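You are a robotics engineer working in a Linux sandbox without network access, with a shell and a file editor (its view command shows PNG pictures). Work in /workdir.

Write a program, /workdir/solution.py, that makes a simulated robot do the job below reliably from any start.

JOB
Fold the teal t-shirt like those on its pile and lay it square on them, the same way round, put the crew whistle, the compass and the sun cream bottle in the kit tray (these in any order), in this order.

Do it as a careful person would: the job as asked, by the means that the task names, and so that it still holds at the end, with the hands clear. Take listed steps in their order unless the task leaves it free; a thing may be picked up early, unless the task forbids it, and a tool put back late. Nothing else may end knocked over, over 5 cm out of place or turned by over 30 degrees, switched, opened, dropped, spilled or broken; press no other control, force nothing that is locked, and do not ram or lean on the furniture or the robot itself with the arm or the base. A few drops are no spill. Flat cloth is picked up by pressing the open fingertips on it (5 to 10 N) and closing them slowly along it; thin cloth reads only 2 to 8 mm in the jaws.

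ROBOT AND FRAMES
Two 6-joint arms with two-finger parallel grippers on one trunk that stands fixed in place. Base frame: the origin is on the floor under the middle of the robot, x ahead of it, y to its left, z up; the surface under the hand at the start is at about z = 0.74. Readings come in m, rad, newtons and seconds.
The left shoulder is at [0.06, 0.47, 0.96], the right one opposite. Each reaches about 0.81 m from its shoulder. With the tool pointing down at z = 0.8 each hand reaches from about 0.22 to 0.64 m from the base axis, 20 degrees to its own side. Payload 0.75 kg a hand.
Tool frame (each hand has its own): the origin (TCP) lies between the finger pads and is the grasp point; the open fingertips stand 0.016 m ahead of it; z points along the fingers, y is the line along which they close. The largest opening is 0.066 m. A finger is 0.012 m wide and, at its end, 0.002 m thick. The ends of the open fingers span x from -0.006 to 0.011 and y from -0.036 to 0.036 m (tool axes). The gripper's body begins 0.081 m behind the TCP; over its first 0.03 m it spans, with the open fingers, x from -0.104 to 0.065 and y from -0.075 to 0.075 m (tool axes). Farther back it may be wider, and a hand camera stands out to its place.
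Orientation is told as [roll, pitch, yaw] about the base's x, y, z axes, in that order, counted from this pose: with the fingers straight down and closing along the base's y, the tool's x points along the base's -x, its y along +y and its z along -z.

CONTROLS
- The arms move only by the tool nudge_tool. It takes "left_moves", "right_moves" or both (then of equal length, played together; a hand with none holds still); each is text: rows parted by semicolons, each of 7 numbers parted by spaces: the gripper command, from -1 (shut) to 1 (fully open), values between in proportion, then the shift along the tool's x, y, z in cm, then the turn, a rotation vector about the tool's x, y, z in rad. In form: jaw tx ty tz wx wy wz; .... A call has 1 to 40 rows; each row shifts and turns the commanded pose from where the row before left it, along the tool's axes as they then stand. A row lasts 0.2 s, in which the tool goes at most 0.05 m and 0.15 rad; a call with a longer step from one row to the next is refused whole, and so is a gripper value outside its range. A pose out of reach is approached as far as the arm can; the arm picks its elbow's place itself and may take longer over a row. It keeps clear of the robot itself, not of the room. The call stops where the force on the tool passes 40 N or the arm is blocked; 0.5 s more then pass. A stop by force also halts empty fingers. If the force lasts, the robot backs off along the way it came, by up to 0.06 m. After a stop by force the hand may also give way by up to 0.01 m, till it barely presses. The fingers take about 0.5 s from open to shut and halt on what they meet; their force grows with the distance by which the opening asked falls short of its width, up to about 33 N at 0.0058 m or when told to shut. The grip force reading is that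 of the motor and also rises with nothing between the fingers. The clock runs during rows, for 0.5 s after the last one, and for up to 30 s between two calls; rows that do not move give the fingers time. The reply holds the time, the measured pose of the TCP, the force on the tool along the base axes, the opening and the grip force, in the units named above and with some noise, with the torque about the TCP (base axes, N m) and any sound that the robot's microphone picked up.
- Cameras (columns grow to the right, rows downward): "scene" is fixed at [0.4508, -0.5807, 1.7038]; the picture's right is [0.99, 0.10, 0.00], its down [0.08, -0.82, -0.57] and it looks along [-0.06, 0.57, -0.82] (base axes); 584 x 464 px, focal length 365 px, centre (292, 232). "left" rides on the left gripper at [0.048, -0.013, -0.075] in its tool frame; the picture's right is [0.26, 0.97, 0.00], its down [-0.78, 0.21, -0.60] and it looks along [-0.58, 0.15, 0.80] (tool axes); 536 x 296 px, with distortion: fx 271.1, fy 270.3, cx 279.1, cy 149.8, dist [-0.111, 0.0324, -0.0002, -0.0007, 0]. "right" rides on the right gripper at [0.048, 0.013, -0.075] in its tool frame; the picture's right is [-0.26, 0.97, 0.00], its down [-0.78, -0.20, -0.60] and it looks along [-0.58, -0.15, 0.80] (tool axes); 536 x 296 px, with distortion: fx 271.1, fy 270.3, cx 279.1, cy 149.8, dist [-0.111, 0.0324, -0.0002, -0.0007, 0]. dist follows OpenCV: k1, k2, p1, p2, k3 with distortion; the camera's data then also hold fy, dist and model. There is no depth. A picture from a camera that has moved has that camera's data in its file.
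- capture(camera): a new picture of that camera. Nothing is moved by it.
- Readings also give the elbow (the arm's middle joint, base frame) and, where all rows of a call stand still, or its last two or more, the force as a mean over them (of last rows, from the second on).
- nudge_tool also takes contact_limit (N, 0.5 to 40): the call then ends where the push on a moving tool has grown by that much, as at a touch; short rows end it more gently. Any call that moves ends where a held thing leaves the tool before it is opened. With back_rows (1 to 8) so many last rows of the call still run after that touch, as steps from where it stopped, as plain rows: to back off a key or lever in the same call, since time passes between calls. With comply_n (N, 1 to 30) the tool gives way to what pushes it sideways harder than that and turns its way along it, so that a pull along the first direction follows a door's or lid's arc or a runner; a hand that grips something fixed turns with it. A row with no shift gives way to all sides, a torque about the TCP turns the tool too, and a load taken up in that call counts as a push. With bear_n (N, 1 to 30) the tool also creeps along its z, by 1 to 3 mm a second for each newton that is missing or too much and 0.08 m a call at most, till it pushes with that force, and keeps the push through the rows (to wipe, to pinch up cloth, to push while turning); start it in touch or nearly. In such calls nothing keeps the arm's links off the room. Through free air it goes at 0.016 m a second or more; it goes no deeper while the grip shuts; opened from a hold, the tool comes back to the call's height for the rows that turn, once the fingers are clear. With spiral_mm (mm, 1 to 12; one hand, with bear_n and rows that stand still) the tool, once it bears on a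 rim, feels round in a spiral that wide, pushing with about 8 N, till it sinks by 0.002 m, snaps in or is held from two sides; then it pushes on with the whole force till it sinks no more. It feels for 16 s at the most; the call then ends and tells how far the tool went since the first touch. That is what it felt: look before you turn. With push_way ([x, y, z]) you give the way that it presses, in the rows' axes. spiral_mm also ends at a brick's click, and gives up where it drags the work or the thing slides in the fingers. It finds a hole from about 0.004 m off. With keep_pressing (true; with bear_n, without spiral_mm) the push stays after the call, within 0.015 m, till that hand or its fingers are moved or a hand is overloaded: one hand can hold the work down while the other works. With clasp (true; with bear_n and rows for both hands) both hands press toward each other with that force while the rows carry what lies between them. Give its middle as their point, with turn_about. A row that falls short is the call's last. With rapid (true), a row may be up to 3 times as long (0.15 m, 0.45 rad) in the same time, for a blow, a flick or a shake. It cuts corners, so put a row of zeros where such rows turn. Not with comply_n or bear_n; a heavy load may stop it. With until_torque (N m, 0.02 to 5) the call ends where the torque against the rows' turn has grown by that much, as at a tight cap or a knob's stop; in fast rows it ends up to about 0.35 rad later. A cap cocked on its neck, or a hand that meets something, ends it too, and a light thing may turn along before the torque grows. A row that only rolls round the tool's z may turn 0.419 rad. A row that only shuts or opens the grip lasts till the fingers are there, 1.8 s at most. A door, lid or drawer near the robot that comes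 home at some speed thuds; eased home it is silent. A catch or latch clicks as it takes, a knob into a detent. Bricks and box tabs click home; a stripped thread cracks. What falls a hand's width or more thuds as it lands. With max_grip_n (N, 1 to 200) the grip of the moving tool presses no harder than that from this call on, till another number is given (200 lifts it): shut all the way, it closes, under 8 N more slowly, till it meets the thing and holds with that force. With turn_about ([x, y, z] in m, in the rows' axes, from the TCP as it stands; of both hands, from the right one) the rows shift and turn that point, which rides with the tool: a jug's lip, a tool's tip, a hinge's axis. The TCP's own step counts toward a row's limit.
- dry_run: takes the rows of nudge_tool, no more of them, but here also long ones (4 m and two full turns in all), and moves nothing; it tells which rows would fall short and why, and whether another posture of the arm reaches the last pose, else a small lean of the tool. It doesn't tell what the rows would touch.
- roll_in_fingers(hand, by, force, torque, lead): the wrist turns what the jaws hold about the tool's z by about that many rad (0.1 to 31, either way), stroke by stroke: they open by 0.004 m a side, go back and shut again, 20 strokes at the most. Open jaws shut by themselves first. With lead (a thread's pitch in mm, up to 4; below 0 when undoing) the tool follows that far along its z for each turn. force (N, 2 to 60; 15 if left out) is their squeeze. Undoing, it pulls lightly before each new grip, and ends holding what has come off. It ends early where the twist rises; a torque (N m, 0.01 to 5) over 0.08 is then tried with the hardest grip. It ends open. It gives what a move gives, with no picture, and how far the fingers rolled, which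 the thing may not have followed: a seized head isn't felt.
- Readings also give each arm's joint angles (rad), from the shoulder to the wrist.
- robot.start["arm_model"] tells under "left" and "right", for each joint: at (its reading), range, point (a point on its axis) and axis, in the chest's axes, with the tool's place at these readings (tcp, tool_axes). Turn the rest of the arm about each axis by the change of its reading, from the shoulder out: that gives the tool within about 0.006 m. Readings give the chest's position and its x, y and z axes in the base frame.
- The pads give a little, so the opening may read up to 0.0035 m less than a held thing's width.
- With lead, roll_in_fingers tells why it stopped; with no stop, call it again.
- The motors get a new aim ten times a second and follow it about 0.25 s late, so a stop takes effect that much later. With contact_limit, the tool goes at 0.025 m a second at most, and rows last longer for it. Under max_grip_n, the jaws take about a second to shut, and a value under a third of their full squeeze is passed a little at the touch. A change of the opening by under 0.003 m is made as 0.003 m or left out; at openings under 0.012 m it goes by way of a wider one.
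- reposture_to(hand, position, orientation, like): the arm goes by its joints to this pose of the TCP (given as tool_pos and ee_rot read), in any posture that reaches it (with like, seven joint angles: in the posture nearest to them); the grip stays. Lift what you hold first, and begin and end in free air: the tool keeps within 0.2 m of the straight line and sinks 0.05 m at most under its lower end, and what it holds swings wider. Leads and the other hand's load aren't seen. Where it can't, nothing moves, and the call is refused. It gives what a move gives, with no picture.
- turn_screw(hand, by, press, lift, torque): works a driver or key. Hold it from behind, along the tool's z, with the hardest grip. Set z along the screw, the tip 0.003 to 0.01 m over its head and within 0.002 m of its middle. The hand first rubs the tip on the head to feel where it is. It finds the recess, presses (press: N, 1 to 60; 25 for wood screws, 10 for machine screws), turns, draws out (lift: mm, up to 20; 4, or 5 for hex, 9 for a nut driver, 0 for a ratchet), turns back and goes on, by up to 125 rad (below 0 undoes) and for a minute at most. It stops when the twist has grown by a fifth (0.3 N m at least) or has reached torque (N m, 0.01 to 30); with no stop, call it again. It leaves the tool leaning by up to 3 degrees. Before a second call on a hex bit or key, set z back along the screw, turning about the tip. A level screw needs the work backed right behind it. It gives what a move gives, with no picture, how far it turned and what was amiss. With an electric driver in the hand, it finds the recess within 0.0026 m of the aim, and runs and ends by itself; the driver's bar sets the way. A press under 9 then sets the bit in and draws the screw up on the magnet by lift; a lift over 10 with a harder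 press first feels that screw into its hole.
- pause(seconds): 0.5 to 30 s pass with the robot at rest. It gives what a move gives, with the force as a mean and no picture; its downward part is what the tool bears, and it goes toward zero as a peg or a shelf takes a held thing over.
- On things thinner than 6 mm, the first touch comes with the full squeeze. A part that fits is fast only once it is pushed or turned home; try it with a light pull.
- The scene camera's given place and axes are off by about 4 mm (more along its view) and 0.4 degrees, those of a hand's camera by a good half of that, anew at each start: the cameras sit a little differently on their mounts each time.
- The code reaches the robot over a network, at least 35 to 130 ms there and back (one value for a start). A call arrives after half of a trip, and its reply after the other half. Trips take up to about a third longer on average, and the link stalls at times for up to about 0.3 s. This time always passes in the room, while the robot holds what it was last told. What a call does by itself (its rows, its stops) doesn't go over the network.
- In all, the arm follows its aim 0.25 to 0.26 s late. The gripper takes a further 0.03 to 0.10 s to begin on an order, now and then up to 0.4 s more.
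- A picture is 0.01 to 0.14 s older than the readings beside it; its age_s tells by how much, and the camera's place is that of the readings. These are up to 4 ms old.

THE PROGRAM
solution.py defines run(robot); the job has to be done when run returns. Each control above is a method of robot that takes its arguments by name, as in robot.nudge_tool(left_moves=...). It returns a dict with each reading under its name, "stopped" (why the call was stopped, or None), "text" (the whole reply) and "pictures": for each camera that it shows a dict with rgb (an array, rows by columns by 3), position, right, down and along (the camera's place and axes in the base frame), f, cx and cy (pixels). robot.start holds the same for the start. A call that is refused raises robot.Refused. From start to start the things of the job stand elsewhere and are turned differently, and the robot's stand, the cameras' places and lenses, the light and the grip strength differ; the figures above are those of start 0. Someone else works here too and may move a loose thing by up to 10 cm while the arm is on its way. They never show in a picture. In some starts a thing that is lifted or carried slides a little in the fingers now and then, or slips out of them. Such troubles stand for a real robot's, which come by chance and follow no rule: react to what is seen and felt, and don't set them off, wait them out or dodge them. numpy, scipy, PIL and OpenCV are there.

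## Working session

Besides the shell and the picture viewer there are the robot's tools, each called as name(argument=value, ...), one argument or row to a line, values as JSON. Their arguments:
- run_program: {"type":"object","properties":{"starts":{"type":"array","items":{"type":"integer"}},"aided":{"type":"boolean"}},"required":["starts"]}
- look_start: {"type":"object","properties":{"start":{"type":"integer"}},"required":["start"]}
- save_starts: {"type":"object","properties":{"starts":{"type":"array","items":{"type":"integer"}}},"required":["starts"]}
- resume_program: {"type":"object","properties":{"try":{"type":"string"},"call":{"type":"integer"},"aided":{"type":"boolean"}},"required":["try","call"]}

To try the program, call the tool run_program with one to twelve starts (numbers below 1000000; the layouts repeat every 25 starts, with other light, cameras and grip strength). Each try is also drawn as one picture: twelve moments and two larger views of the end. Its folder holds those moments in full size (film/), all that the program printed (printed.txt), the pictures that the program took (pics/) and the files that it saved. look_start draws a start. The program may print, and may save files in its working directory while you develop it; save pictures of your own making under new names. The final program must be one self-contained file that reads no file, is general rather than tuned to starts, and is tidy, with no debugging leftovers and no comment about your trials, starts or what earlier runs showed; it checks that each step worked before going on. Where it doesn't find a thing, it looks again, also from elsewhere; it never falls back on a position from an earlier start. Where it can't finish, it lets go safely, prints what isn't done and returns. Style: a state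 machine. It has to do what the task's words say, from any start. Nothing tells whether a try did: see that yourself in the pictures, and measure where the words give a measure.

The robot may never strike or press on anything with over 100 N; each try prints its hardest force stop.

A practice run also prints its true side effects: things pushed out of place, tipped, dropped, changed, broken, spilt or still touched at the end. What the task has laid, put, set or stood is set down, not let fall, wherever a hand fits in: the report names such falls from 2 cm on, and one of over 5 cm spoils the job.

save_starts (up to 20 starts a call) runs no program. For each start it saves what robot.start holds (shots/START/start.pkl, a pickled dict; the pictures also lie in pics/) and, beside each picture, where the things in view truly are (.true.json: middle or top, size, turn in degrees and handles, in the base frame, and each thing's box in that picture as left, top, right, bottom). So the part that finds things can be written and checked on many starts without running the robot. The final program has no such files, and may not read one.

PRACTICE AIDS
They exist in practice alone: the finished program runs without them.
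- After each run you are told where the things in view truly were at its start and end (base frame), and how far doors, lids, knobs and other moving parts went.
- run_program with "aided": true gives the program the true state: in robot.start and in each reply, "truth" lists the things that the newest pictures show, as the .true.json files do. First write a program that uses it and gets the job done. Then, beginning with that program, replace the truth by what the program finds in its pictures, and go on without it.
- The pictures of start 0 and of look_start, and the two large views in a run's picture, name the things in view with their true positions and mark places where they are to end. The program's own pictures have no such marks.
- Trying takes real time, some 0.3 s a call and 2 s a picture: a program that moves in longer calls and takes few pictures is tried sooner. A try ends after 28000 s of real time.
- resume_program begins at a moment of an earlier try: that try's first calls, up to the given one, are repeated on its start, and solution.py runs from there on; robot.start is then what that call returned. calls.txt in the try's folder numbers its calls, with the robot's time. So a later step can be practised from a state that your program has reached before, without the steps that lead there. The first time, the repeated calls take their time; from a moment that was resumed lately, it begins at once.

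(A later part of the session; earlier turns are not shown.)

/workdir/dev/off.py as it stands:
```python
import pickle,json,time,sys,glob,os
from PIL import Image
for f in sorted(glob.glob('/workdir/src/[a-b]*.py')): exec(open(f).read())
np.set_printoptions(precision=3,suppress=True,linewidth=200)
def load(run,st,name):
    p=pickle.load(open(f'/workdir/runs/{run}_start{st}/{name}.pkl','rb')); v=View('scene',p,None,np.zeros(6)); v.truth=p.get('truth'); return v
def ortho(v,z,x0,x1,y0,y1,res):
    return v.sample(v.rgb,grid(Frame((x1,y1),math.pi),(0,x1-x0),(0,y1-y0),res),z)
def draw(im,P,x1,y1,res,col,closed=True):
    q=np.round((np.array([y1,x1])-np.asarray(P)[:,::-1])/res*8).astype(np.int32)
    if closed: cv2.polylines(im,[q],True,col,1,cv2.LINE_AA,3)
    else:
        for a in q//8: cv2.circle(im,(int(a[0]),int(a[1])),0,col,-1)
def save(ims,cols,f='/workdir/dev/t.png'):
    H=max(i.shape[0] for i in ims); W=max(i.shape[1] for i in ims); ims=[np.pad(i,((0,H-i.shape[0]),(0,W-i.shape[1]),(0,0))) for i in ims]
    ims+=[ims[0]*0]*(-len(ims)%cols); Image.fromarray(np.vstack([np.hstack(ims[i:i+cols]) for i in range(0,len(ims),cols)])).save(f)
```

run_program(
  starts=[300,301,302,303,304,308,310,318,320,321,322,324],
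  aided=true,
)

```text
start 300: the program ran to its end; ended at 268 s after 149 calls; force stops 0; side effects: none; picture: runs/034_start300/film.png
truly, at the start (base frame, m): teal t-shirt middle [0.461, 0.05, 0.742], its own corners (two of the hem, then the upper outer ends) [[0.23, -0.117, 0.742], [0.23, 0.216, 0.742], [0.576, 0.302, 0.743], [0.576, -0.202, 0.743]], the middle of its top edge [0.664, 0.05, 0.742], 100% lying open; crew whistle middle [0.37, 0.589, 0.75], turned -113.0 degrees; kit tray top [0.375, 0.354, 0.744], turned -97.0 degrees; compass middle [0.272, 0.612, 0.749], turned 41.0 degrees; sun cream bottle middle [0.575, -0.423, 0.783], turned 8.0 degrees; kit tray middle [0.375, 0.354, 0.757], turned -97.0 degrees; folded teal t-shirt middle [0.389, -0.347, 0.771], turned -77.0 degrees; folded teal t-shirt middle [0.388, -0.338, 0.75], turned -79.0 degrees
truly, at the end (base frame, m): teal t-shirt middle [0.367, -0.296, 0.784], its own corners (two of the hem, then the upper outer ends) [[0.363, -0.152, 0.753], [0.393, -0.179, 0.752], [0.413, -0.336, 0.789], [0.406, -0.261, 0.792]], the middle of its top edge [0.475, -0.308, 0.786], 35% lying open; crew whistle middle [0.365, 0.335, 0.754], turned -160.0 degrees; kit tray top [0.331, 0.359, 0.744], turned -71.0 degrees; compass middle [0.337, 0.392, 0.753], turned -29.0 degrees; sun cream bottle middle [0.296, 0.344, 0.787], turned 25.0 degrees; kit tray middle [0.331, 0.359, 0.757], turned -71.0 degrees; folded teal t-shirt middle [0.389, -0.347, 0.771], turned -77.0 degrees; folded teal t-shirt middle [0.388, -0.338, 0.75], turned -79.0 degrees
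The job is done.

start 301: the program ran to its end; ended at 267 s after 161 calls; force stops 0; side effects: none; picture: runs/034_start301/film.png
truly, at the start (base frame, m): teal t-shirt middle [0.461, 0.05, 0.742], its own corners (two of the hem, then the upper outer ends) [[0.229, -0.117, 0.742], [0.23, 0.216, 0.742], [0.576, 0.302, 0.743], [0.576, -0.203, 0.743]], the middle of its top edge [0.664, 0.05, 0.742], 100% lying open; crew whistle middle [0.237, 0.548, 0.75], turned -21.0 degrees; kit tray top [0.319, 0.339, 0.744], turned -88.0 degrees; compass middle [0.388, 0.487, 0.749], turned 152.0 degrees; sun cream bottle middle [0.611, -0.25, 0.783], turned -87.0 degrees; kit tray middle [0.319, 0.339, 0.757], turned -88.0 degrees; folded teal t-shirt middle [0.337, -0.302, 0.771], turned -91.0 degrees; folded teal t-shirt middle [0.336, -0.301, 0.75], turned -94.0 degrees
truly, at the end (base frame, m): teal t-shirt middle [0.325, -0.298, 0.795], its own corners (two of the hem, then the upper outer ends) [[0.403, -0.263, 0.791], [0.399, -0.309, 0.799], [0.363, -0.26, 0.791], [0.349, -0.338, 0.8]], the middle of its top edge [0.436, -0.309, 0.79], 26% lying open; crew whistle middle [0.346, 0.309, 0.754], turned 4.0 degrees; kit tray top [0.319, 0.339, 0.744], turned -88.0 degrees; compass middle [0.339, 0.371, 0.753], turned 67.0 degrees; sun cream bottle middle [0.282, 0.339, 0.787], turned 4.0 degrees; kit tray middle [0.319, 0.339, 0.757], turned -88.0 degrees; folded teal t-shirt middle [0.339, -0.32, 0.771], turned -89.0 degrees; folded teal t-shirt middle [0.336, -0.305, 0.75], turned -93.0 degrees
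The job is done.

start 302: the program ran to its end; ended at 268 s after 146 calls; force stops 1, the hardest at 40 N; side effects: none; picture: runs/034_start302/film.png
truly, at the start (base frame, m): teal t-shirt middle [0.461, 0.05, 0.742], its own corners (two of the hem, then the upper outer ends) [[0.23, -0.117, 0.742], [0.23, 0.216, 0.742], [0.576, 0.302, 0.743], [0.576, -0.202, 0.743]], the middle of its top edge [0.664, 0.05, 0.742], 100% lying open; crew whistle middle [0.455, 0.477, 0.75], turned 179.0 degrees; kit tray top [0.309, 0.404, 0.744], turned -83.0 degrees; compass middle [0.462, 0.535, 0.749], turned -172.0 degrees; sun cream bottle middle [0.626, -0.336, 0.783], turned 150.0 degrees; kit tray middle [0.309, 0.404, 0.757], turned -83.0 degrees; folded teal t-shirt middle [0.367, -0.329, 0.771], turned -104.0 degrees; folded teal t-shirt middle [0.365, -0.327, 0.75], turned -107.0 degrees
truly, at the end (base frame, m): teal t-shirt middle [0.346, -0.325, 0.795], its own corners (two of the hem, then the upper outer ends) [[0.437, -0.312, 0.792], [0.42, -0.359, 0.795], [0.389, -0.307, 0.791], [0.359, -0.338, 0.792]], the middle of its top edge [0.446, -0.373, 0.783], 28% lying open; crew whistle middle [0.34, 0.365, 0.754], turned -178.0 degrees; kit tray top [0.317, 0.4, 0.744], turned -84.0 degrees; compass middle [0.332, 0.438, 0.753], turned 149.0 degrees; sun cream bottle middle [0.281, 0.396, 0.787], turned -175.0 degrees; kit tray middle [0.317, 0.4, 0.757], turned -84.0 degrees; folded teal t-shirt middle [0.367, -0.331, 0.771], turned -103.0 degrees; folded teal t-shirt middle [0.365, -0.327, 0.75], turned -107.0 degrees
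The job is done.

start 303: the program ran to its end; ended at 285 s after 162 calls; force stops 0; side effects: none; picture: runs/034_start303/film.png
truly, at the start (base frame, m): teal t-shirt middle [0.461, 0.05, 0.742], its own corners (two of the hem, then the upper outer ends) [[0.229, -0.117, 0.742], [0.23, 0.216, 0.742], [0.576, 0.302, 0.743], [0.576, -0.203, 0.743]], the middle of its top edge [0.664, 0.05, 0.742], 100% lying open; crew whistle middle [0.507, 0.326, 0.75], turned 82.0 degrees; kit tray top [0.343, 0.382, 0.744], turned -59.0 degrees; compass middle [0.321, 0.531, 0.749], turned 176.0 degrees; sun cream bottle middle [0.547, -0.288, 0.783], turned -130.0 degrees; kit tray middle [0.343, 0.382, 0.757], turned -59.0 degrees; folded teal t-shirt middle [0.346, -0.318, 0.771], turned -88.0 degrees; folded teal t-shirt middle [0.345, -0.315, 0.75], turned -91.0 degrees
truly, at the end (base frame, m): teal t-shirt middle [0.338, -0.319, 0.794], its own corners (two of the hem, then the upper outer ends) [[0.412, -0.29, 0.791], [0.405, -0.336, 0.791], [0.383, -0.35, 0.792], [0.368, -0.284, 0.793]], the middle of its top edge [0.447, -0.328, 0.788], 28% lying open; crew whistle middle [0.383, 0.371, 0.754], turned 29.0 degrees; kit tray top [0.343, 0.382, 0.744], turned -59.0 degrees; compass middle [0.348, 0.42, 0.753], turned 117.0 degrees; sun cream bottle middle [0.311, 0.369, 0.787], turned -147.0 degrees; kit tray middle [0.343, 0.382, 0.757], turned -59.0 degrees; folded teal t-shirt middle [0.346, -0.318, 0.771], turned -88.0 degrees; folded teal t-shirt middle [0.345, -0.315, 0.75], turned -91.0 degrees
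The job is done.

start 304: the program ran to its end; ended at 284 s after 167 calls; force stops 0; side effects: none; picture: runs/034_start304/film.png
truly, at the start (base frame, m): teal t-shirt middle [0.461, 0.05, 0.742], its own corners (two of the hem, then the upper outer ends) [[0.229, -0.117, 0.742], [0.23, 0.216, 0.742], [0.576, 0.302, 0.743], [0.576, -0.203, 0.743]], the middle of its top edge [0.664, 0.05, 0.742], 100% lying open; crew whistle middle [0.497, 0.569, 0.75], turned -150.0 degrees; kit tray top [0.394, 0.371, 0.744], turned -74.0 degrees; compass middle [0.239, 0.449, 0.749], turned 18.0 degrees; sun cream bottle middle [0.566, -0.258, 0.783], turned 113.0 degrees; kit tray middle [0.394, 0.371, 0.757], turned -74.0 degrees; folded teal t-shirt middle [0.353, -0.288, 0.771], turned -89.0 degrees; folded teal t-shirt middle [0.351, -0.285, 0.75], turned -91.0 degrees
truly, at the end (base frame, m): teal t-shirt middle [0.345, -0.295, 0.795], its own corners (two of the hem, then the upper outer ends) [[0.426, -0.255, 0.791], [0.419, -0.303, 0.79], [0.372, -0.264, 0.797], [0.381, -0.353, 0.796]], the middle of its top edge [0.462, -0.298, 0.783], 28% lying open; crew whistle middle [0.425, 0.343, 0.754], turned -163.0 degrees; kit tray top [0.394, 0.371, 0.744], turned -74.0 degrees; compass middle [0.411, 0.409, 0.753], turned -80.0 degrees; sun cream bottle middle [0.361, 0.362, 0.787], turned -164.0 degrees; kit tray middle [0.394, 0.371, 0.757], turned -74.0 degrees; folded teal t-shirt middle [0.351, -0.298, 0.771], turned -89.0 degrees; folded teal t-shirt middle [0.351, -0.287, 0.75], turned -91.0 degrees
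The job is done.

start 308: the program ran to its end; ended at 273 s after 147 calls; force stops 0; side effects: none; picture: runs/034_start308/film.png
truly, at the start (base frame, m): teal t-shirt middle [0.461, 0.05, 0.742], its own corners (two of the hem, then the upper outer ends) [[0.23, -0.117, 0.742], [0.23, 0.216, 0.742], [0.576, 0.302, 0.743], [0.576, -0.202, 0.743]], the middle of its top edge [0.664, 0.05, 0.742], 100% lying open; crew whistle middle [0.321, 0.481, 0.75], turned -80.0 degrees; kit tray top [0.388, 0.345, 0.744], turned -89.0 degrees; compass middle [0.257, 0.536, 0.749], turned 58.0 degrees; sun cream bottle middle [0.593, -0.311, 0.783], turned 176.0 degrees; kit tray middle [0.388, 0.345, 0.757], turned -89.0 degrees; folded teal t-shirt middle [0.401, -0.34, 0.771], turned -100.0 degrees; folded teal t-shirt middle [0.399, -0.341, 0.75], turned -103.0 degrees
truly, at the end (base frame, m): teal t-shirt middle [0.389, -0.277, 0.781], its own corners (two of the hem, then the upper outer ends) [[0.439, -0.148, 0.751], [0.466, -0.182, 0.752], [0.436, -0.311, 0.784], [0.439, -0.235, 0.769]], the middle of its top edge [0.485, -0.323, 0.783], 35% lying open; crew whistle middle [0.413, 0.31, 0.754], turned -1.0 degrees; kit tray top [0.388, 0.347, 0.744], turned -89.0 degrees; compass middle [0.431, 0.36, 0.753], turned -31.0 degrees; sun cream bottle middle [0.35, 0.348, 0.787], turned 178.0 degrees; folded teal t-shirt middle [0.401, -0.34, 0.771], turned -100.0 degrees; kit tray middle [0.388, 0.347, 0.757], turned -89.0 degrees; folded teal t-shirt middle [0.399, -0.341, 0.75], turned -103.0 degrees
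The job is done.

start 310: the program ran to its end; ended at 275 s after 159 calls; force stops 0; side effects: none; picture: runs/034_start310/film.png
truly, at the start (base frame, m): teal t-shirt middle [0.411, 0.05, 0.742], its own corners (two of the hem, then the upper outer ends) [[0.179, -0.117, 0.742], [0.18, 0.216, 0.742], [0.526, 0.302, 0.743], [0.526, -0.203, 0.743]], the middle of its top edge [0.614, 0.05, 0.742], 100% lying open; crew whistle middle [0.306, 0.505, 0.75], turned -61.0 degrees; kit tray top [0.274, 0.337, 0.744], turned -87.0 degrees; compass middle [0.448, 0.361, 0.749], turned -50.0 degrees; sun cream bottle middle [0.591, -0.23, 0.783], turned 27.0 degrees; kit tray middle [0.274, 0.337, 0.757], turned -87.0 degrees; folded teal t-shirt middle [0.313, -0.321, 0.771], turned -74.0 degrees
truly, at the end (base frame, m): teal t-shirt middle [0.307, -0.328, 0.795], its own corners (two of the hem, then the upper outer ends) [[0.383, -0.264, 0.791], [0.393, -0.321, 0.792], [0.341, -0.309, 0.786], [0.315, -0.351, 0.793]], the middle of its top edge [0.409, -0.298, 0.786], 27% lying open; crew whistle middle [0.3, 0.305, 0.754], turned 7.0 degrees; kit tray top [0.274, 0.337, 0.744], turned -87.0 degrees; compass middle [0.29, 0.367, 0.753], turned -135.0 degrees; sun cream bottle middle [0.235, 0.333, 0.787], turned 4.0 degrees; folded teal t-shirt middle [0.314, -0.322, 0.771], turned -74.0 degrees; kit tray middle [0.274, 0.337, 0.757], turned -87.0 degrees; folded teal t-shirt middle [0.312, -0.314, 0.75], turned -76.0 degrees
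The job is done.

start 318: the program ran to its end; ended at 277 s after 152 calls; force stops 0; side effects: none; picture: runs/034_start318/film.png
truly, at the start (base frame, m): teal t-shirt middle [0.411, 0.0, 0.742], its own corners (two of the hem, then the upper outer ends) [[0.179, -0.167, 0.742], [0.18, 0.166, 0.742], [0.526, 0.252, 0.743], [0.526, -0.253, 0.743]], the middle of its top edge [0.614, 0.0, 0.742], 100% lying open; crew whistle middle [0.587, 0.302, 0.75], turned 105.0 degrees; kit tray top [0.313, 0.385, 0.744], turned -81.0 degrees; compass middle [0.325, 0.589, 0.749], turned 21.0 degrees; sun cream bottle middle [0.534, -0.298, 0.783], turned -43.0 degrees; kit tray middle [0.313, 0.385, 0.757], turned -81.0 degrees; folded teal t-shirt middle [0.305, -0.382, 0.771], turned -89.0 degrees; folded teal t-shirt middle [0.303, -0.38, 0.75], turned -92.0 degrees
truly, at the end (base frame, m): teal t-shirt middle [0.296, -0.382, 0.794], its own corners (two of the hem, then the upper outer ends) [[0.378, -0.352, 0.79], [0.379, -0.399, 0.791], [0.34, -0.388, 0.79], [0.323, -0.436, 0.795]], the middle of its top edge [0.406, -0.395, 0.783], 27% lying open; crew whistle middle [0.342, 0.351, 0.754], turned -170.0 degrees; kit tray top [0.313, 0.385, 0.744], turned -81.0 degrees; compass middle [0.333, 0.413, 0.753], turned -59.0 degrees; sun cream bottle middle [0.272, 0.375, 0.787], turned 11.0 degrees; folded teal t-shirt middle [0.306, -0.396, 0.771], turned -89.0 degrees; kit tray middle [0.313, 0.385, 0.757], turned -81.0 degrees; folded teal t-shirt middle [0.303, -0.382, 0.75], turned -92.0 degrees
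The job is done.

start 320: the program ran to its end; ended at 254 s after 152 calls; force stops 0; side effects: none; picture: runs/034_start320/film.png
truly, at the start (base frame, m): teal t-shirt middle [0.461, -0.05, 0.742], its own corners (two of the hem, then the upper outer ends) [[0.23, -0.217, 0.742], [0.23, 0.116, 0.742], [0.576, 0.202, 0.743], [0.576, -0.302, 0.743]], the middle of its top edge [0.664, -0.05, 0.742], 100% lying open; crew whistle middle [0.281, 0.403, 0.75], turned 14.0 degrees; kit tray top [0.525, 0.411, 0.744], turned 168.0 degrees; compass middle [0.382, 0.48, 0.749], turned 83.0 degrees; sun cream bottle middle [0.638, -0.316, 0.783], turned 172.0 degrees; kit tray middle [0.525, 0.411, 0.757], turned 168.0 degrees; folded teal t-shirt middle [0.416, -0.439, 0.771], turned -93.0 degrees; folded teal t-shirt middle [0.414, -0.438, 0.75], turned -96.0 degrees
truly, at the end (base frame, m): teal t-shirt middle [0.404, -0.432, 0.795], its own corners (two of the hem, then the upper outer ends) [[0.487, -0.409, 0.791], [0.478, -0.453, 0.791], [0.446, -0.399, 0.789], [0.438, -0.484, 0.805]], the middle of its top edge [0.515, -0.444, 0.783], 27% lying open; crew whistle middle [0.546, 0.371, 0.754], turned -8.0 degrees; kit tray top [0.525, 0.411, 0.744], turned 168.0 degrees; compass middle [0.552, 0.442, 0.753], turned 163.0 degrees; sun cream bottle middle [0.491, 0.417, 0.787], turned 170.0 degrees; folded teal t-shirt middle [0.416, -0.439, 0.771], turned -93.0 degrees; folded teal t-shirt middle [0.414, -0.438, 0.75], turned -96.0 degrees; kit tray middle [0.525, 0.411, 0.757], turned 168.0 degrees
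The job is done.

start 321: the program ran to its end; ended at 163 s after 104 calls; force stops 0; side effects: none; picture: runs/034_start321/film.png
truly, at the start (base frame, m): teal t-shirt middle [0.411, 0.05, 0.742], its own corners (two of the hem, then the upper outer ends) [[0.18, -0.117, 0.742], [0.18, 0.216, 0.742], [0.526, 0.302, 0.743], [0.526, -0.202, 0.743]], the middle of its top edge [0.614, 0.05, 0.742], 100% lying open; crew whistle middle [0.483, 0.526, 0.75], turned 106.0 degrees; kit tray top [0.389, 0.394, 0.744], turned -92.0 degrees; compass middle [0.284, 0.582, 0.749], turned 115.0 degrees; sun cream bottle middle [0.55, -0.385, 0.783], turned -133.0 degrees; kit tray middle [0.389, 0.394, 0.757], turned -92.0 degrees; folded teal t-shirt middle [0.292, -0.297, 0.771], turned -93.0 degrees; folded teal t-shirt middle [0.291, -0.297, 0.75], turned -96.0 degrees
truly, at the end (base frame, m): teal t-shirt middle [0.357, 0.073, 0.753], its own corners (two of the hem, then the upper outer ends) [[0.438, 0.091, 0.749], [0.43, 0.055, 0.749], [0.396, 0.111, 0.755], [0.385, 0.024, 0.753]], the middle of its top edge [0.474, 0.062, 0.742], 27% lying open; crew whistle middle [0.483, 0.526, 0.75], turned 106.0 degrees; kit tray top [0.389, 0.394, 0.744], turned -92.0 degrees; compass middle [0.284, 0.582, 0.749], turned 115.0 degrees; sun cream bottle middle [0.55, -0.385, 0.783], turned -133.0 degrees; kit tray middle [0.389, 0.394, 0.757], turned -92.0 degrees; folded teal t-shirt middle [0.292, -0.297, 0.771], turned -93.0 degrees; folded teal t-shirt middle [0.291, -0.297, 0.75], turned -96.0 degrees
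check_packet: the pile is not to be seen
Not done: the t-shirt is not folded square onto its pile; the compass is not in the kit tray; the whistle is not in the kit tray; the sun cream bottle is not in the kit tray

start 322: the program ran to its end; ended at 279 s after 160 calls; force stops 0; side effects: none; picture: runs/034_start322/film.png
truly, at the start (base frame, m): teal t-shirt middle [0.461, 0.05, 0.742], its own corners (two of the hem, then the upper outer ends) [[0.23, -0.117, 0.742], [0.23, 0.216, 0.742], [0.576, 0.302, 0.743], [0.576, -0.202, 0.743]], the middle of its top edge [0.664, 0.05, 0.742], 100% lying open; crew whistle middle [0.502, 0.585, 0.75], turned -115.0 degrees; kit tray top [0.411, 0.405, 0.744], turned 18.0 degrees; compass middle [0.257, 0.337, 0.749], turned -85.0 degrees; sun cream bottle middle [0.673, -0.413, 0.783], turned -166.0 degrees; kit tray middle [0.411, 0.405, 0.757], turned 18.0 degrees; folded teal t-shirt middle [0.415, -0.336, 0.771], turned -79.0 degrees; folded teal t-shirt middle [0.414, -0.326, 0.75], turned -82.0 degrees
truly, at the end (base frame, m): teal t-shirt middle [0.402, -0.337, 0.795], its own corners (two of the hem, then the upper outer ends) [[0.47, -0.292, 0.792], [0.479, -0.347, 0.79], [0.435, -0.297, 0.791], [0.442, -0.37, 0.795]], the middle of its top edge [0.514, -0.317, 0.783], 28% lying open; crew whistle middle [0.445, 0.376, 0.754], turned -159.0 degrees; kit tray top [0.411, 0.405, 0.744], turned 18.0 degrees; compass middle [0.422, 0.437, 0.753], turned -156.0 degrees; sun cream bottle middle [0.378, 0.391, 0.787], turned -159.0 degrees; kit tray middle [0.411, 0.405, 0.757], turned 18.0 degrees; folded teal t-shirt middle [0.417, -0.345, 0.771], turned -78.0 degrees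; folded teal t-shirt middle [0.415, -0.328, 0.75], turned -82.0 degrees
The job is done.

start 324: the program ran to its end; ended at 291 s after 165 calls; force stops 0; side effects: none; picture: runs/034_start324/film.png
truly, at the start (base frame, m): teal t-shirt middle [0.461, 0.05, 0.742], its own corners (two of the hem, then the upper outer ends) [[0.229, -0.117, 0.742], [0.23, 0.216, 0.742], [0.576, 0.302, 0.743], [0.576, -0.203, 0.743]], the middle of its top edge [0.664, 0.05, 0.742], 100% lying open; crew whistle middle [0.468, 0.525, 0.75], turned 134.0 degrees; kit tray top [0.311, 0.341, 0.744], turned -83.0 degrees; compass middle [0.368, 0.592, 0.749], turned -78.0 degrees; sun cream bottle middle [0.605, -0.25, 0.783], turned -171.0 degrees; kit tray middle [0.311, 0.341, 0.757], turned -83.0 degrees; folded teal t-shirt middle [0.376, -0.319, 0.771], turned -98.0 degrees; folded teal t-shirt middle [0.374, -0.321, 0.75], turned -101.0 degrees
truly, at the end (base frame, m): teal t-shirt middle [0.361, -0.262, 0.781], its own corners (two of the hem, then the upper outer ends) [[0.389, -0.141, 0.749], [0.426, -0.168, 0.75], [0.41, -0.278, 0.795], [0.421, -0.205, 0.758]], the middle of its top edge [0.456, -0.313, 0.784], 33% lying open; crew whistle middle [0.332, 0.307, 0.754], turned -173.0 degrees; kit tray top [0.311, 0.341, 0.744], turned -83.0 degrees; compass middle [0.328, 0.372, 0.753], turned -163.0 degrees; sun cream bottle middle [0.276, 0.337, 0.787], turned -174.0 degrees; kit tray middle [0.311, 0.341, 0.757], turned -83.0 degrees; folded teal t-shirt middle [0.376, -0.319, 0.771], turned -98.0 degrees; folded teal t-shirt middle [0.374, -0.321, 0.75], turned -101.0 degrees
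pick_up: the fingers missed the whistle
The job is done.
```

```bash
cd /workdir; python dev/q.py 034; python dev/gr.py 034; grep -H STACK runs/034*/log.txt; N=258 python dev/show.py 034 300,301,302,303,304,308,310,318,320,322,324 4 check_stack_r0:p:0.18:0.79
```

```text
300 l pile+0.23 hem_v -7 -3 +81 hem_u 181 | pre 24 373 +0.15 | top-0.71 neck 93 19 hem 30 179 C -29 -85 118 -32 -35 239 -124 94 z0.818 slab 0 0
301 l pile+0.02 hem_v +6 +9 +21 hem_u 173 | pre 22 380 -0.04 | top-0.08 neck 97 9 hem 63 33 C -106 -69 84 -52 93 101 -103 119 z0.827 slab 2 -18
302 l pile-0.23 hem_v +18 +19 +29 hem_u 180 | pre -92 407 -0.13 | top-0.13 neck 86 -23 hem 61 9 C -105 -89 74 -95 80 89 -118 94 z0.826 slab 0 -2
303 l pile+0.03 hem_v +12 +8 +13 hem_u 170 | pre 8 365 +0.14 | top-0.08 neck 101 -14 hem 63 3 C -105 -88 99 -89 107 71 -105 93 z0.820 slab 0 0
304 l pile+0.02 hem_v +8 +10 +17 hem_u 179 | pre 4 346 +0.17 | top-0.07 neck 111 -2 hem 72 18 C -101 -71 95 -89 98 84 -97 99 z0.825 slab 1 -7
308 l pile-0.17 hem_v -5 -4 +86 hem_u 189 | pre -110 398 +0.08 | top-0.63 neck 80 31 hem 20 181 C 29 -90 98 138 -48 238 -141 78 z0.819 slab 0 0
310 l pile+0.28 hem_v -1 +2 +11 hem_u 185 | pre 119 319 +0.14 | top+0.00 neck 98 -3 hem 79 8 C -94 -94 101 -81 87 102 -107 86 z0.830 slab 1 -1
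318 r pile+0.02 hem_v +15 +14 +17 hem_u 180 | pre 55 367 -0.16 | top-0.10 neck 100 -1 hem 73 19 C -99 -75 90 -78 95 94 -103 113 z0.823 slab 1 -14
320 r pile-0.05 hem_v +3 +2 +11 hem_u 181 | pre -100 388 -0.12 | top-0.02 neck 99 0 hem 66 11 C -100 -83 89 -84 95 88 -113 90 z0.825 slab 0 0
321 none
322 l pile+0.21 hem_v +6 +5 +4 hem_u 176 | pre 10 375 +0.16 | top-0.05 neck 101 7 hem 62 13 C -103 -70 91 -92 93 93 -99 106 z0.828 slab 0 -9
324 l pile-0.14 hem_v +16 +9 +79 hem_u 169 | pre -74 387 -0.04 | top-0.64 neck 78 17 hem 8 167 C 27 -89 87 127 -63 221 -147 84 z0.819 slab 0 0
mean [   6.    6.   34.  -23.   95.    4.  -72.  -82.   93.  -39.   55.  129. -114.   96.  824.]
std  [ 8.  7. 30. 27.  9. 15. 51.  9. 11. 83. 64. 64. 16. 12.  4.]
300 L,W +221 +199 y 0.04 pre mid -18 -6 cen -18 -8 +0.05 grip +7 -51 | post mid -22 +52 cen -15 +52 +0.56
301 L,W +224 +187 y 0.06 pre mid +3 -8 cen -1 -7 -0.00 grip +1 -45 | post mid +1 -6 cen -4 -8 +0.02
302 L,W +224 +196 y 0.08 pre mid -13 -1 cen -16 +0 -0.01 grip -2 -48 | post mid -18 -1 cen -22 +0 +0.01
303 L,W +228 +188 y 0.06 pre mid -12 +2 cen -17 +3 +0.03 grip +2 -46 | post mid -4 -3 cen -11 +0 -0.03
304 L,W +229 +183 y 0.06 pre mid -13 +4 cen -16 +1 -0.00 grip +4 -45 | post mid -3 -1 cen -8 -3 -0.04
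308 L,W +223 +197 y 0.08 pre mid -13 -5 cen -12 -6 +0.03 grip +3 -45 | post mid -18 +87 cen -25 +56 -0.54
310 L,W +217 +181 y 0.03 pre mid -11 -1 cen -10 -1 +0.03 grip +9 -47 | post mid +2 +2 cen -3 -5 +0.07
318 L,W +221 +187 y -0.04 pre mid -9 +3 cen -11 +1 -0.00 grip +4 -44 | post mid -5 +0 cen -11 +0 -0.03
320 L,W +224 +178 y -0.07 pre mid -14 +7 cen -15 +6 +0.02 grip +2 -36 | post mid -4 +6 cen -9 +10 +0.01
322 L,W +230 +186 y 0.05 pre mid -5 -1 cen -9 -3 +0.03 grip +3 -47 | post mid +3 -1 cen -5 +1 -0.03
324 L,W +236 +195 y 0.07 pre mid -16 +1 cen -19 +3 -0.03 grip -5 -45 | post mid -24 +87 cen -23 +55 -0.56
runs/034_start300/log.txt:STACK [[-94, 107], [123, 79], [99, -106], [-118, -78]]
runs/034_start301/log.txt:STACK [[-115, 89], [107, 100], [117, -97], [-105, -108]]
runs/034_start302/log.txt:STACK [[-122, 94], [104, 104], [113, -99], [-113, -109]]
runs/034_start303/log.txt:STACK [[-106, 96], [122, 92], [119, -102], [-109, -98]]
runs/034_start304/log.txt:STACK [[-110, 94], [120, 100], [125, -93], [-104, -99]]
runs/034_start308/log.txt:STACK [[-105, 105], [108, 103], [106, -87], [-106, -85]]
runs/034_start310/log.txt:STACK [[-111, 96], [107, 103], [114, -93], [-104, -100]]
runs/034_start318/log.txt:STACK [[-99, 100], [116, 91], [108, -105], [-107, -96]]
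runs/034_start320/log.txt:STACK [[-112, 98], [110, 100], [112, -85], [-110, -87]]
runs/034_start322/log.txt:STACK [[-107, 100], [115, 97], [112, -102], [-110, -99]]
runs/034_start324/log.txt:STACK [[-105, 89], [107, 86], [104, -89], [-108, -86]]
```

View /workdir/dev/t.png

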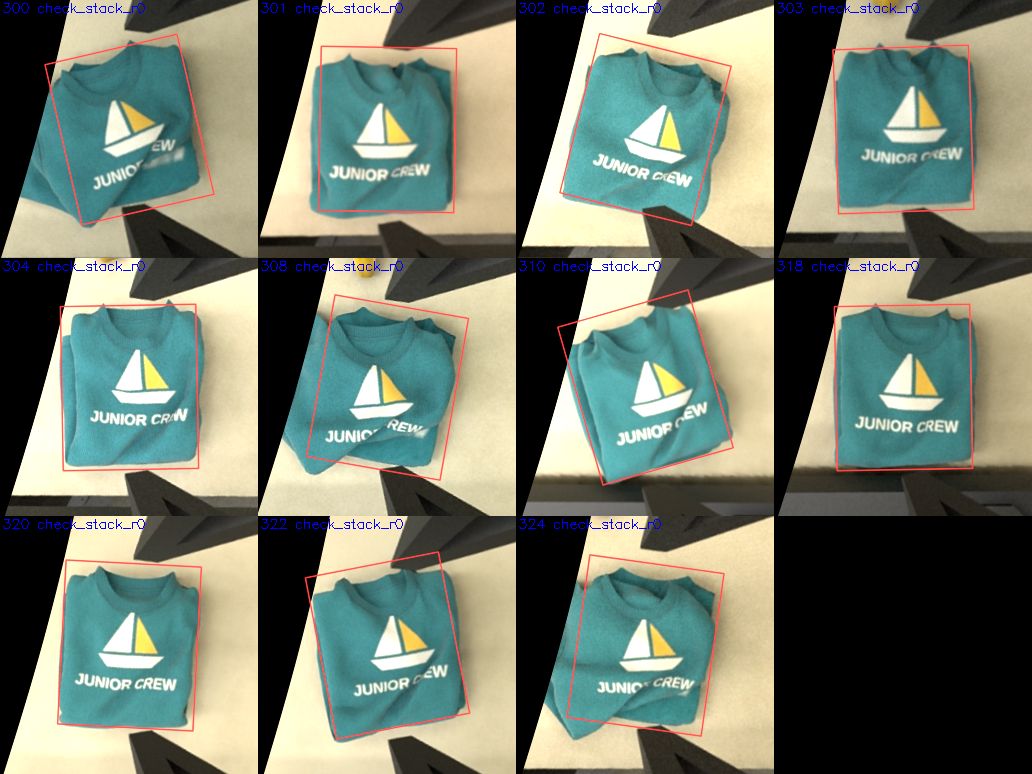

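```bash
cd /workdir; for r in 031 032 034; do for d in runs/${r}_start*; do echo -n "$(basename $d) "; awk '/STATE stack/{f=1} /STATE check_stack/{f=0} f' $d/log.txt | grep -E "PINCH|draw " | sed -E "s/.*PINCH stack \{'right': ([0-9.]+)\}/P\1/; s/draw.*gap=([0-9.]+)/D\1/" | tr '\n' ' '; awk '/STATE swing/{f=1} /STATE check_packet/{f=0} f' $d/log.txt | grep -E "PINCH|draw " | sed -E "s/.*PINCH swing \{'[a-z]*': ([0-9.]+)\}/swP\1/; s/draw.*gap=([0-9.]+)/D\1/" | tr '\n' ' '; echo; done; done
```

```text
031_start119 
032_start205    press_and_close PINCH stack {'r': 0.0071} D0.0052 swP0.008 D0.0036 
032_start206    press_and_close PINCH stack {'r': 0.0087} D0.0084 swP0.005 D0.0043 
032_start207    press_and_close PINCH stack {'r': 0.0073} D0.0066 swP0.0078 D0.0035 
032_start209    press_and_close PINCH stack {'r': 0.0052} D0.0044 swP0.006 D0.0049 
032_start211    press_and_close PINCH stack {'r': 0.007} D0.0061 swP0.0038 D0.0032 
032_start212    press_and_close PINCH stack {'r': 0.0076} D0.0068 swP0.007 D0.0058 
032_start213    press_and_close PINCH stack {'r': 0.0078} D0.0072 swP0.0038 D0.0035 
032_start214    press_and_close PINCH stack {'r': 0.0066} D0.0063 swP0.0081 D0.0036 
032_start215    press_and_close PINCH stack {'r': 0.0073} D0.007 swP0.0083 D0.0035 
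032_start216    press_and_close PINCH stack {'r': 0.0075} D0.0066 swP0.0072 D0.0033 
032_start217    press_and_close PINCH stack {'r': 0.0075} D0.0067 swP0.0081 D0.0038 
032_start219    press_and_close PINCH stack {'r': 0.0073} D0.0069 swP0.0065 D0.0057 
034_start300    press_and_close PINCH stack {'r': 0.007} D0.0064 swP0.0052 D0.0042 
034_start301    press_and_close PINCH stack {'r': 0.007} D0.0066 swP0.0062 D0.0051 
034_start302    press_and_close PINCH stack {'r': 0.0065} D0.0053 swP0.0036 D0.0036 
034_start303    press_and_close PINCH stack {'r': 0.0066} D0.0053 swP0.0035 D0.0033 
034_start304    press_and_close PINCH stack {'r': 0.0064} D0.0049 swP0.0046 D0.0041 
034_start308    press_and_close PINCH stack {'r': 0.0047} D0.0047 swP0.0035 D0.0035 
034_start310    press_and_close PINCH stack {'r': 0.0077} D0.0068 swP0.0077 D0.0034 
034_start318    press_and_close PINCH stack {'r': 0.0063} D0.0054 swP0.0037 D0.0034 
034_start320    press_and_close PINCH stack {'r': 0.0072} D0.0065 swP0.0086 D0.004 
034_start321 swP0.0037 D0.0034 
034_start322    press_and_close PINCH stack {'r': 0.0057} D0.0049 swP0.0067 D0.0057 
034_start324    press_and_close PINCH stack {'r': 0.0042} D0.0042 swP0.0081 D0.0033 
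```

```bash
cd /workdir; for s in 300 308 324 303 302; do echo == $s; awk '/STATE stack/{f=1} /STATE check_stack/{f=0} f' runs/034_start$s/log.txt | cut -c1-150; done; awk '/STATE check_packet/{n++} n>=2' runs/034_start321/log.txt | cut -c1-150
```

```text
== 300
STATE stack c73
hover      c74 t=137/1076 r [ 0.356 -0.039  0.812] e=[-2.  2.  1.] yaw=0.3 tilt=3 F=[2. 0. 2.] gap=0.0628
press_and_ c75 t=138/1078 r [ 0.36  -0.042  0.777] e=[ 2. -1. -1.] yaw=0.3 tilt=2 F=[2. 1. 2.] gap=0.0628
press_and_ c76 t=140/1097 r [ 0.36  -0.035  0.748] e=[ 1.  6. 14.] yaw=0.3 tilt=3 F=[-4. -7. 18.] gap=0.0622
press_and_ c77 t=141/1122 r [ 0.358 -0.004  0.75 ] e=[ 9.  8. 19.] yaw=0.3 tilt=4 F=[ -4. -10.  17.] gap=0.007
   press_and_close PINCH stack {'r': 0.007}
draw       c78 t=147/1206 r [ 0.411 -0.402  0.799] e=[-0.  2. -3.] yaw=0.2 tilt=0 F=[ 1. -0.  4.] gap=0.0064
let_go     c80 t=155/1279 r [ 0.421 -0.435  0.89 ] e=[ 3. -2.  2.] yaw=0.2 tilt=0 F=[ 1. -1. -4.] gap=0.0254
== 308
STATE stack c72
hover      c73 t=140/1099 r [ 0.355 -0.002  0.813] e=[-2. -1.  2.] yaw=-0.1 tilt=2 F=[1. 2. 2.] gap=0.0644
press_and_ c74 t=141/1101 r [ 0.356 -0.001  0.778] e=[-0. -0.  0.] yaw=-0.1 tilt=2 F=[1. 1. 2.] gap=0.0644
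press_and_ c75 t=143/1124 r [0.359 0.006 0.747] e=[ 3.  7. 14.] yaw=-0.1 tilt=4 F=[-5. -9. 18.] gap=0.0636
press_and_ c76 t=145/1162 r [0.369 0.038 0.75 ] e=[ 9.  9. 20.] yaw=-0.1 tilt=5 F=[ -4. -10.  16.] gap=0.0047
   press_and_close PINCH stack {'r': 0.0047}
draw       c77 t=152/1266 r [ 0.394 -0.39   0.8  ] e=[ 4.  2. -2.] yaw=-0.3 tilt=0 F=[-5. -1.  2.] gap=0.0047
let_go     c79 t=155/1294 r [ 0.384 -0.422  0.889] e=[-1. -0.  1.] yaw=-0.3 tilt=0 F=[-0. -0. -4.] gap=0.0246
== 324
STATE stack c77
hover      c78 t=147/1134 r [ 0.349 -0.015  0.812] e=[-0.  1.  1.] yaw=-0.1 tilt=2 F=[1. 2. 2.] gap=0.063
press_and_ c79 t=148/1135 r [ 0.35  -0.016  0.776] e=[ 0. -1. -1.] yaw=-0.1 tilt=2 F=[1. 2. 2.] gap=0.063
press_and_ c80 t=150/1151 r [ 0.351 -0.011  0.745] e=[ 2.  4. 12.] yaw=-0.1 tilt=3 F=[-4. -5. 13.] gap=0.0627
press_and_ c81 t=152/1189 r [0.361 0.022 0.747] e=[ 7.  7. 17.] yaw=-0.1 tilt=4 F=[ -4. -12.  14.] gap=0.0042
   press_and_close PINCH stack {'r': 0.0042}
draw       c82 t=158/1268 r [ 0.362 -0.375  0.801] e=[ 2.  1. -1.] yaw=-0.3 tilt=0 F=[-5. -2.  1.] gap=0.0042
let_go     c84 t=161/1294 r [ 0.356 -0.406  0.889] e=[ 0. -0.  1.] yaw=-0.3 tilt=0 F=[ 0.  1. -5.] gap=0.0252
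== 303
STATE stack c87
hover      c88 t=164/1186 r [ 0.361 -0.015  0.814] e=[3. 3. 2.] yaw=0.2 tilt=3 F=[1. 2. 2.] gap=0.0629
press_and_ c89 t=165/1187 r [ 0.359 -0.019  0.775] e=[ 1. -2. -3.] yaw=0.2 tilt=2 F=[2. 1. 2.] gap=0.0629
press_and_ c90 t=167/1207 r [ 0.359 -0.013  0.747] e=[ 1.  4. 14.] yaw=0.2 tilt=3 F=[-5. -8. 16.] gap=0.0627
press_and_ c91 t=169/1229 r [0.361 0.018 0.748] e=[ 8.  5. 18.] yaw=0.2 tilt=4 F=[-3. -9. 15.] gap=0.0066
   press_and_close PINCH stack {'r': 0.0066}
draw       c92 t=174/1289 r [ 0.348 -0.376  0.804] e=[1. 1. 2.] yaw=-0.1 tilt=0 F=[-5. -1.  1.] gap=0.0053
let_go     c94 t=182/1341 r [ 0.347 -0.407  0.889] e=[-1. -1.  1.] yaw=-0.1 tilt=0 F=[-0.  1. -4.] gap=0.0253
== 302
STATE stack c72
hover      c73 t=137/1040 r [ 0.349 -0.001  0.811] e=[ 0.  0. -1.] yaw=-0.3 tilt=2 F=[1. 1. 2.] gap=0.0629
press_and_ c74 t=138/1042 r [0.35  0.    0.776] e=[ 1.  1. -1.] yaw=-0.3 tilt=2 F=[1. 1. 1.] gap=0.0629
press_and_ c75 t=140/1057 r [0.349 0.002 0.747] e=[ 1.  3. 14.] yaw=-0.3 tilt=3 F=[-6. -8. 13.] gap=0.0626
press_and_ c76 t=141/1078 r [0.361 0.034 0.748] e=[ 5.  5. 18.] yaw=-0.3 tilt=4 F=[ -5. -11.  12.] gap=0.0065
   press_and_close PINCH stack {'r': 0.0065}
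draw       c77 t=148/1175 r [ 0.348 -0.387  0.804] e=[ 2. -0.  2.] yaw=-0.4 tilt=0 F=[-4. -1.  2.] gap=0.0053
let_go     c79 t=155/1259 r [ 0.337 -0.418  0.887] e=[-2. -2. -1.] yaw=-0.4 tilt=0 F=[ 1.  0. -4.] gap=0.0252
STATE check_packet c78
park       c79 t=138/1041 l [0.298 0.499 0.982] e=[-2. -1.  2.] yaw=0.0 tilt=0 F=[-5. -0. -3.] gap=0.0344
look_down  c80 t=141/1044 r [0.357 0.05  1.061] e=[-5. -0.  1.] yaw=-1.6 tilt=25 F=[-6. -8. -4.] gap=0.0657
   pic check_packet_r5 c81
   measure_packet check_packet_r5 (0.257,0.068,-0.04) L=0.229 W=0.186 rel [0.005 0.004] 0.01
look_down  c82 t=144/1048 r [ 0.284 -0.304  1.078] e=[ 3.  1. -2.] yaw=-1.6 tilt=25 F=[4. 1. 2.] gap=0.0657
   pic check_packet_r6 c83
   measure_packet check_packet_r6 (0.239,-0.297,-0.05) L=0.228 W=0.180 rel [ 0.068 -0.003] 0.09
look_down  c84 t=145/1050 r [ 0.288 -0.307  1.081] e=[ 1. -0.  1.] yaw=-1.6 tilt=25 F=[-3. -1. -3.] gap=0.0657
   pic check_packet_r7 c85
   measure_packet check_packet_r7 (0.239,-0.297,-0.03) L=0.228 W=0.181 rel [0.071 0.005] 0.04
look_down  c86 t=146/1053 r [ 0.283 -0.311  1.081] e=[-2. -0.  1.] yaw=-1.6 tilt=25 F=[3. 1. 2.] gap=0.0657
   pic check_packet_r8 c87
   measure_packet check_packet_r8 (0.239,-0.297,-0.03) L=0.228 W=0.181 rel [0.071 0.005] 0.04
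look_down  c88 t=148/1055 r [ 0.284 -0.313  1.078] e=[-1. -2. -2.] yaw=-1.6 tilt=24 F=[-3. -3. -2.] gap=0.0657
   pic check_packet_r9 c89
   measure_packet check_packet_r9 (0.238,-0.297,-0.04) L=0.228 W=0.181 rel [0.07  0.004] 0.03
look_down  c90 t=149/1058 r [ 0.285 -0.309  1.083] e=[1. 2. 3.] yaw=-1.6 tilt=25 F=[-3. -1. -2.] gap=0.0657
   pic check_packet_r10 c91
   measure_packet check_packet_r10 (0.239,-0.297,-0.04) L=0.228 W=0.181 rel [0.071 0.004] 0.03
look_down  c92 t=150/1060 r [ 0.283 -0.311  1.078] e=[-1.  0. -2.] yaw=-1.6 tilt=24 F=[ 1. -2.  2.] gap=0.0657
   pic check_packet_r11 c93
   measure_packet check_packet_r11 (0.238,-0.297,-0.04) L=0.228 W=0.180 rel [0.069 0.004] 0.03
look_down  c94 t=152/1062 r [ 0.285 -0.311  1.081] e=[ 1. -0.  1.] yaw=-1.6 tilt=25 F=[-1.  1. -3.] gap=0.0657
   pic check_packet_r12 c95
   measure_packet check_packet_r12 (0.238,-0.297,-0.04) L=0.228 W=0.180 rel [0.07  0.004] 0.03
SAID check_packet: the pile is not to be seen
let_go_saf c97 t=154/1065 l [0.3   0.502 0.984] e=[0. 0. 0.] yaw=0.0 tilt=1 F=[1. 0. 1.] gap=0.0465
let_go_saf c99 t=155/1067 r [ 0.286 -0.311  1.082] e=[0. 0. 1.] yaw=-1.6 tilt=25 F=[-0. -0. -2.] gap=0.0657
let_go_saf c101 t=157/1069 l [0.3   0.502 0.983] e=[-0. -0. -1.] yaw=0.0 tilt=0 F=[ 1. -0.  1.] gap=0.0583
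let_go_saf c103 t=159/1071 r [ 0.286 -0.311  1.083] e=[-0. -0.  1.] yaw=-1.6 tilt=25 F=[-0.  0. -1.] gap=0.0657
park       c104 t=163/1076 r [ 0.3   -0.5    0.976] e=[ 0.  0. -4.] yaw=0.0 tilt=1 F=[0. 0. 3.] gap=0.0357
SAID Not done: the t-shirt is not folded square onto its pile; the compass is not in the kit tray; the whistle is not in the kit tray; the sun cream b
```

```bash
cd /workdir; cat dev/show.py; cat dev/res.py; cat dev/e18.py; N=258 python dev/show.py 034 321 2 check_packet_r3 check_packet_r4 check_packet_r6 check_packet_r12; awk '/STATE check_packet/{n++} n==1' runs/034_start321/log.txt | grep -E "pic|measure" | cut -c1-150
```

```text
"""show.py run starts cols name:x:y:half:z ...  (z<0: crop of the raw picture round the point at |z|)"""
exec(open('/workdir/dev/off.py').read())
run,sts,cols=sys.argv[1],sys.argv[2].split(','),int(sys.argv[3]); N=int(os.environ.get('N',300)); ims=[]
for st in sts:
  r=run
  if '/' in st: r,st=st.split('/')
  for spec in sys.argv[4:]:
    n,*a=spec.split(':')
    try: v=load(r,st,n)
    except Exception: ims.append(np.zeros((N,N,3),np.uint8)); continue
    if not a: im=cv2.resize(v.rgb,(N,N*v.rgb.shape[0]//v.rgb.shape[1]),interpolation=cv2.INTER_AREA)
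    else:
        if a[0]=='p':
            T=max([t for t in json.load(open(f'/workdir/shots/{int(st)%25}/pics/000_right.true.json'))['things']+json.load(open(f'/workdir/shots/{int(st)%25}/pics/000_scene.true.json'))['things'] if t['name']=='folded teal t-shirt' and 'centre' in t] or [dict(centre=[0.305,-0.382,0] if int(st)%25==18 else [0.416,-0.439,0],yaw=-89 if int(st)%25==18 else -93)],key=lambda t:t['centre'][2]); a=T['centre'][:2]+a[1:]
        elif a[0]=='c':
            T=None; c=cloth_and_table(v)[0]; c=cv2.erode(c,square(15)); k,lab,stats,cen=cv2.connectedComponentsWithStats(c); i=1+np.argmin(np.linalg.norm(cen[1:]-(279,120),axis=1)/np.sqrt(stats[1:,4])); a=list(v.on_level([cen[i]],0.755)[0])+a[1:]
        else: T=None
        x,y,h,z=map(float,a)
        if z>0:
            im=ortho(v,z,x-h,x+h,y-h,y+h,2*h/N)[:N,:N].copy()
            if T: draw(im,Frame(T['centre'][:2],math.radians(T['yaw']+90)).world(rectangle(-0.1145,0.1145,0.0945)),x+h,y+h,2*h/N,(255,60,60))
        else:
            P=np.array([x,y,-z]); p=v.project(P); w=h*v.lens[0,0]/np.linalg.norm(P-v.position); s=N/(2*w)
            im=cv2.warpAffine(v.rgb,np.array([[s,0,N/2-s*p[0]],[0,s,N/2-s*p[1]]]),(N,N),flags=cv2.INTER_CUBIC)
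    im=np.clip(im*1.25,0,255).astype(np.uint8); cv2.putText(im,f'{st} {n}',(2,12),0,0.45,(0,0,255),1); ims.append(im)
save(ims,cols)
def resumed(robot,run,state):
    d=f'/workdir/runs/{run}_start{START}/'; job=Job(robot); job.rig.correct(pickle.load(open(d+'errors.pkl','rb')))
    for a in job.rig.arms.values(): a.stand()
    for k,v in pickle.load(open(d+state+'_state.pk','rb')).items():
        setattr(job,k,Frame(v['origin'],v['angle']) if isinstance(v,dict) else Packet(Frame(v[0]['origin'],v[0]['angle']),v[1],v[2]))
    G.state=state; return job
def lie(tag,F):
    S=thing('teal t-shirt')
    if not S: return log('LIE',tag,'none')
    P=thing('folded teal t-shirt'); C=np.array(S['corners'])[:,:2]; n=np.array(S['neck'][:2]); o=np.argsort(np.linalg.norm(C-n,axis=1)); f=C[o[2:]].mean(0)
    h=np.array(S['own_corners'])[:2,:2].mean(0); i=lambda x:' '.join('%d'%round(a) for a in np.ravel(F.local(x)*1000))
    C=C[np.argsort(np.arctan2(*(F.local(C)-F.local(C).mean(0)).T[::-1]))]
    log('LIE',tag,'tip',i(G.rig.arms['right'].tip),'| ang %+.2f'%wrap(math.atan2(*(n-f)[::-1])-F.angle),'fold',i(f),'neck',i(n),'hem',i(h),'C',i(C),'z',S['top_z'],'slab',i(np.array(P['centre'])) if P else '')
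exec(open('/workdir/dev/res.py').read())
def run(robot):
    job=resumed(robot,'032','stack'); state=job.check_packet
    while state!=job.check_tray:
        state=state()
        if state!=job.check_packet: lie(G.state,job.pile.middle)
   pic check_packet_r0 c61
   measure_packet check_packet_r0 (0.480,0.042,3.14) L=0.223 W=0.186 rel [0.005 0.003] -0.00
   pic check_packet_r1 c63
   measure_packet check_packet_r1 (0.238,-0.298,-0.03) L=0.228 W=0.181 rel [0.065 0.003] 0.04
   pic check_packet_r2 c65
   measure_packet check_packet_r2 (0.238,-0.297,-0.04) L=0.228 W=0.181 rel [0.07  0.005] 0.03
   pic check_packet_r3 c67
   measure_packet check_packet_r3 (0.240,-0.297,-0.04) L=0.228 W=0.181 rel [ 0.068 -0.003] 0.10
   pic check_packet_r4 c69
   measure_packet check_packet_r4 (0.169,-0.300,0.02) L=0.231 W=0.180 rel [ 0.    -0.003] 0.09
```

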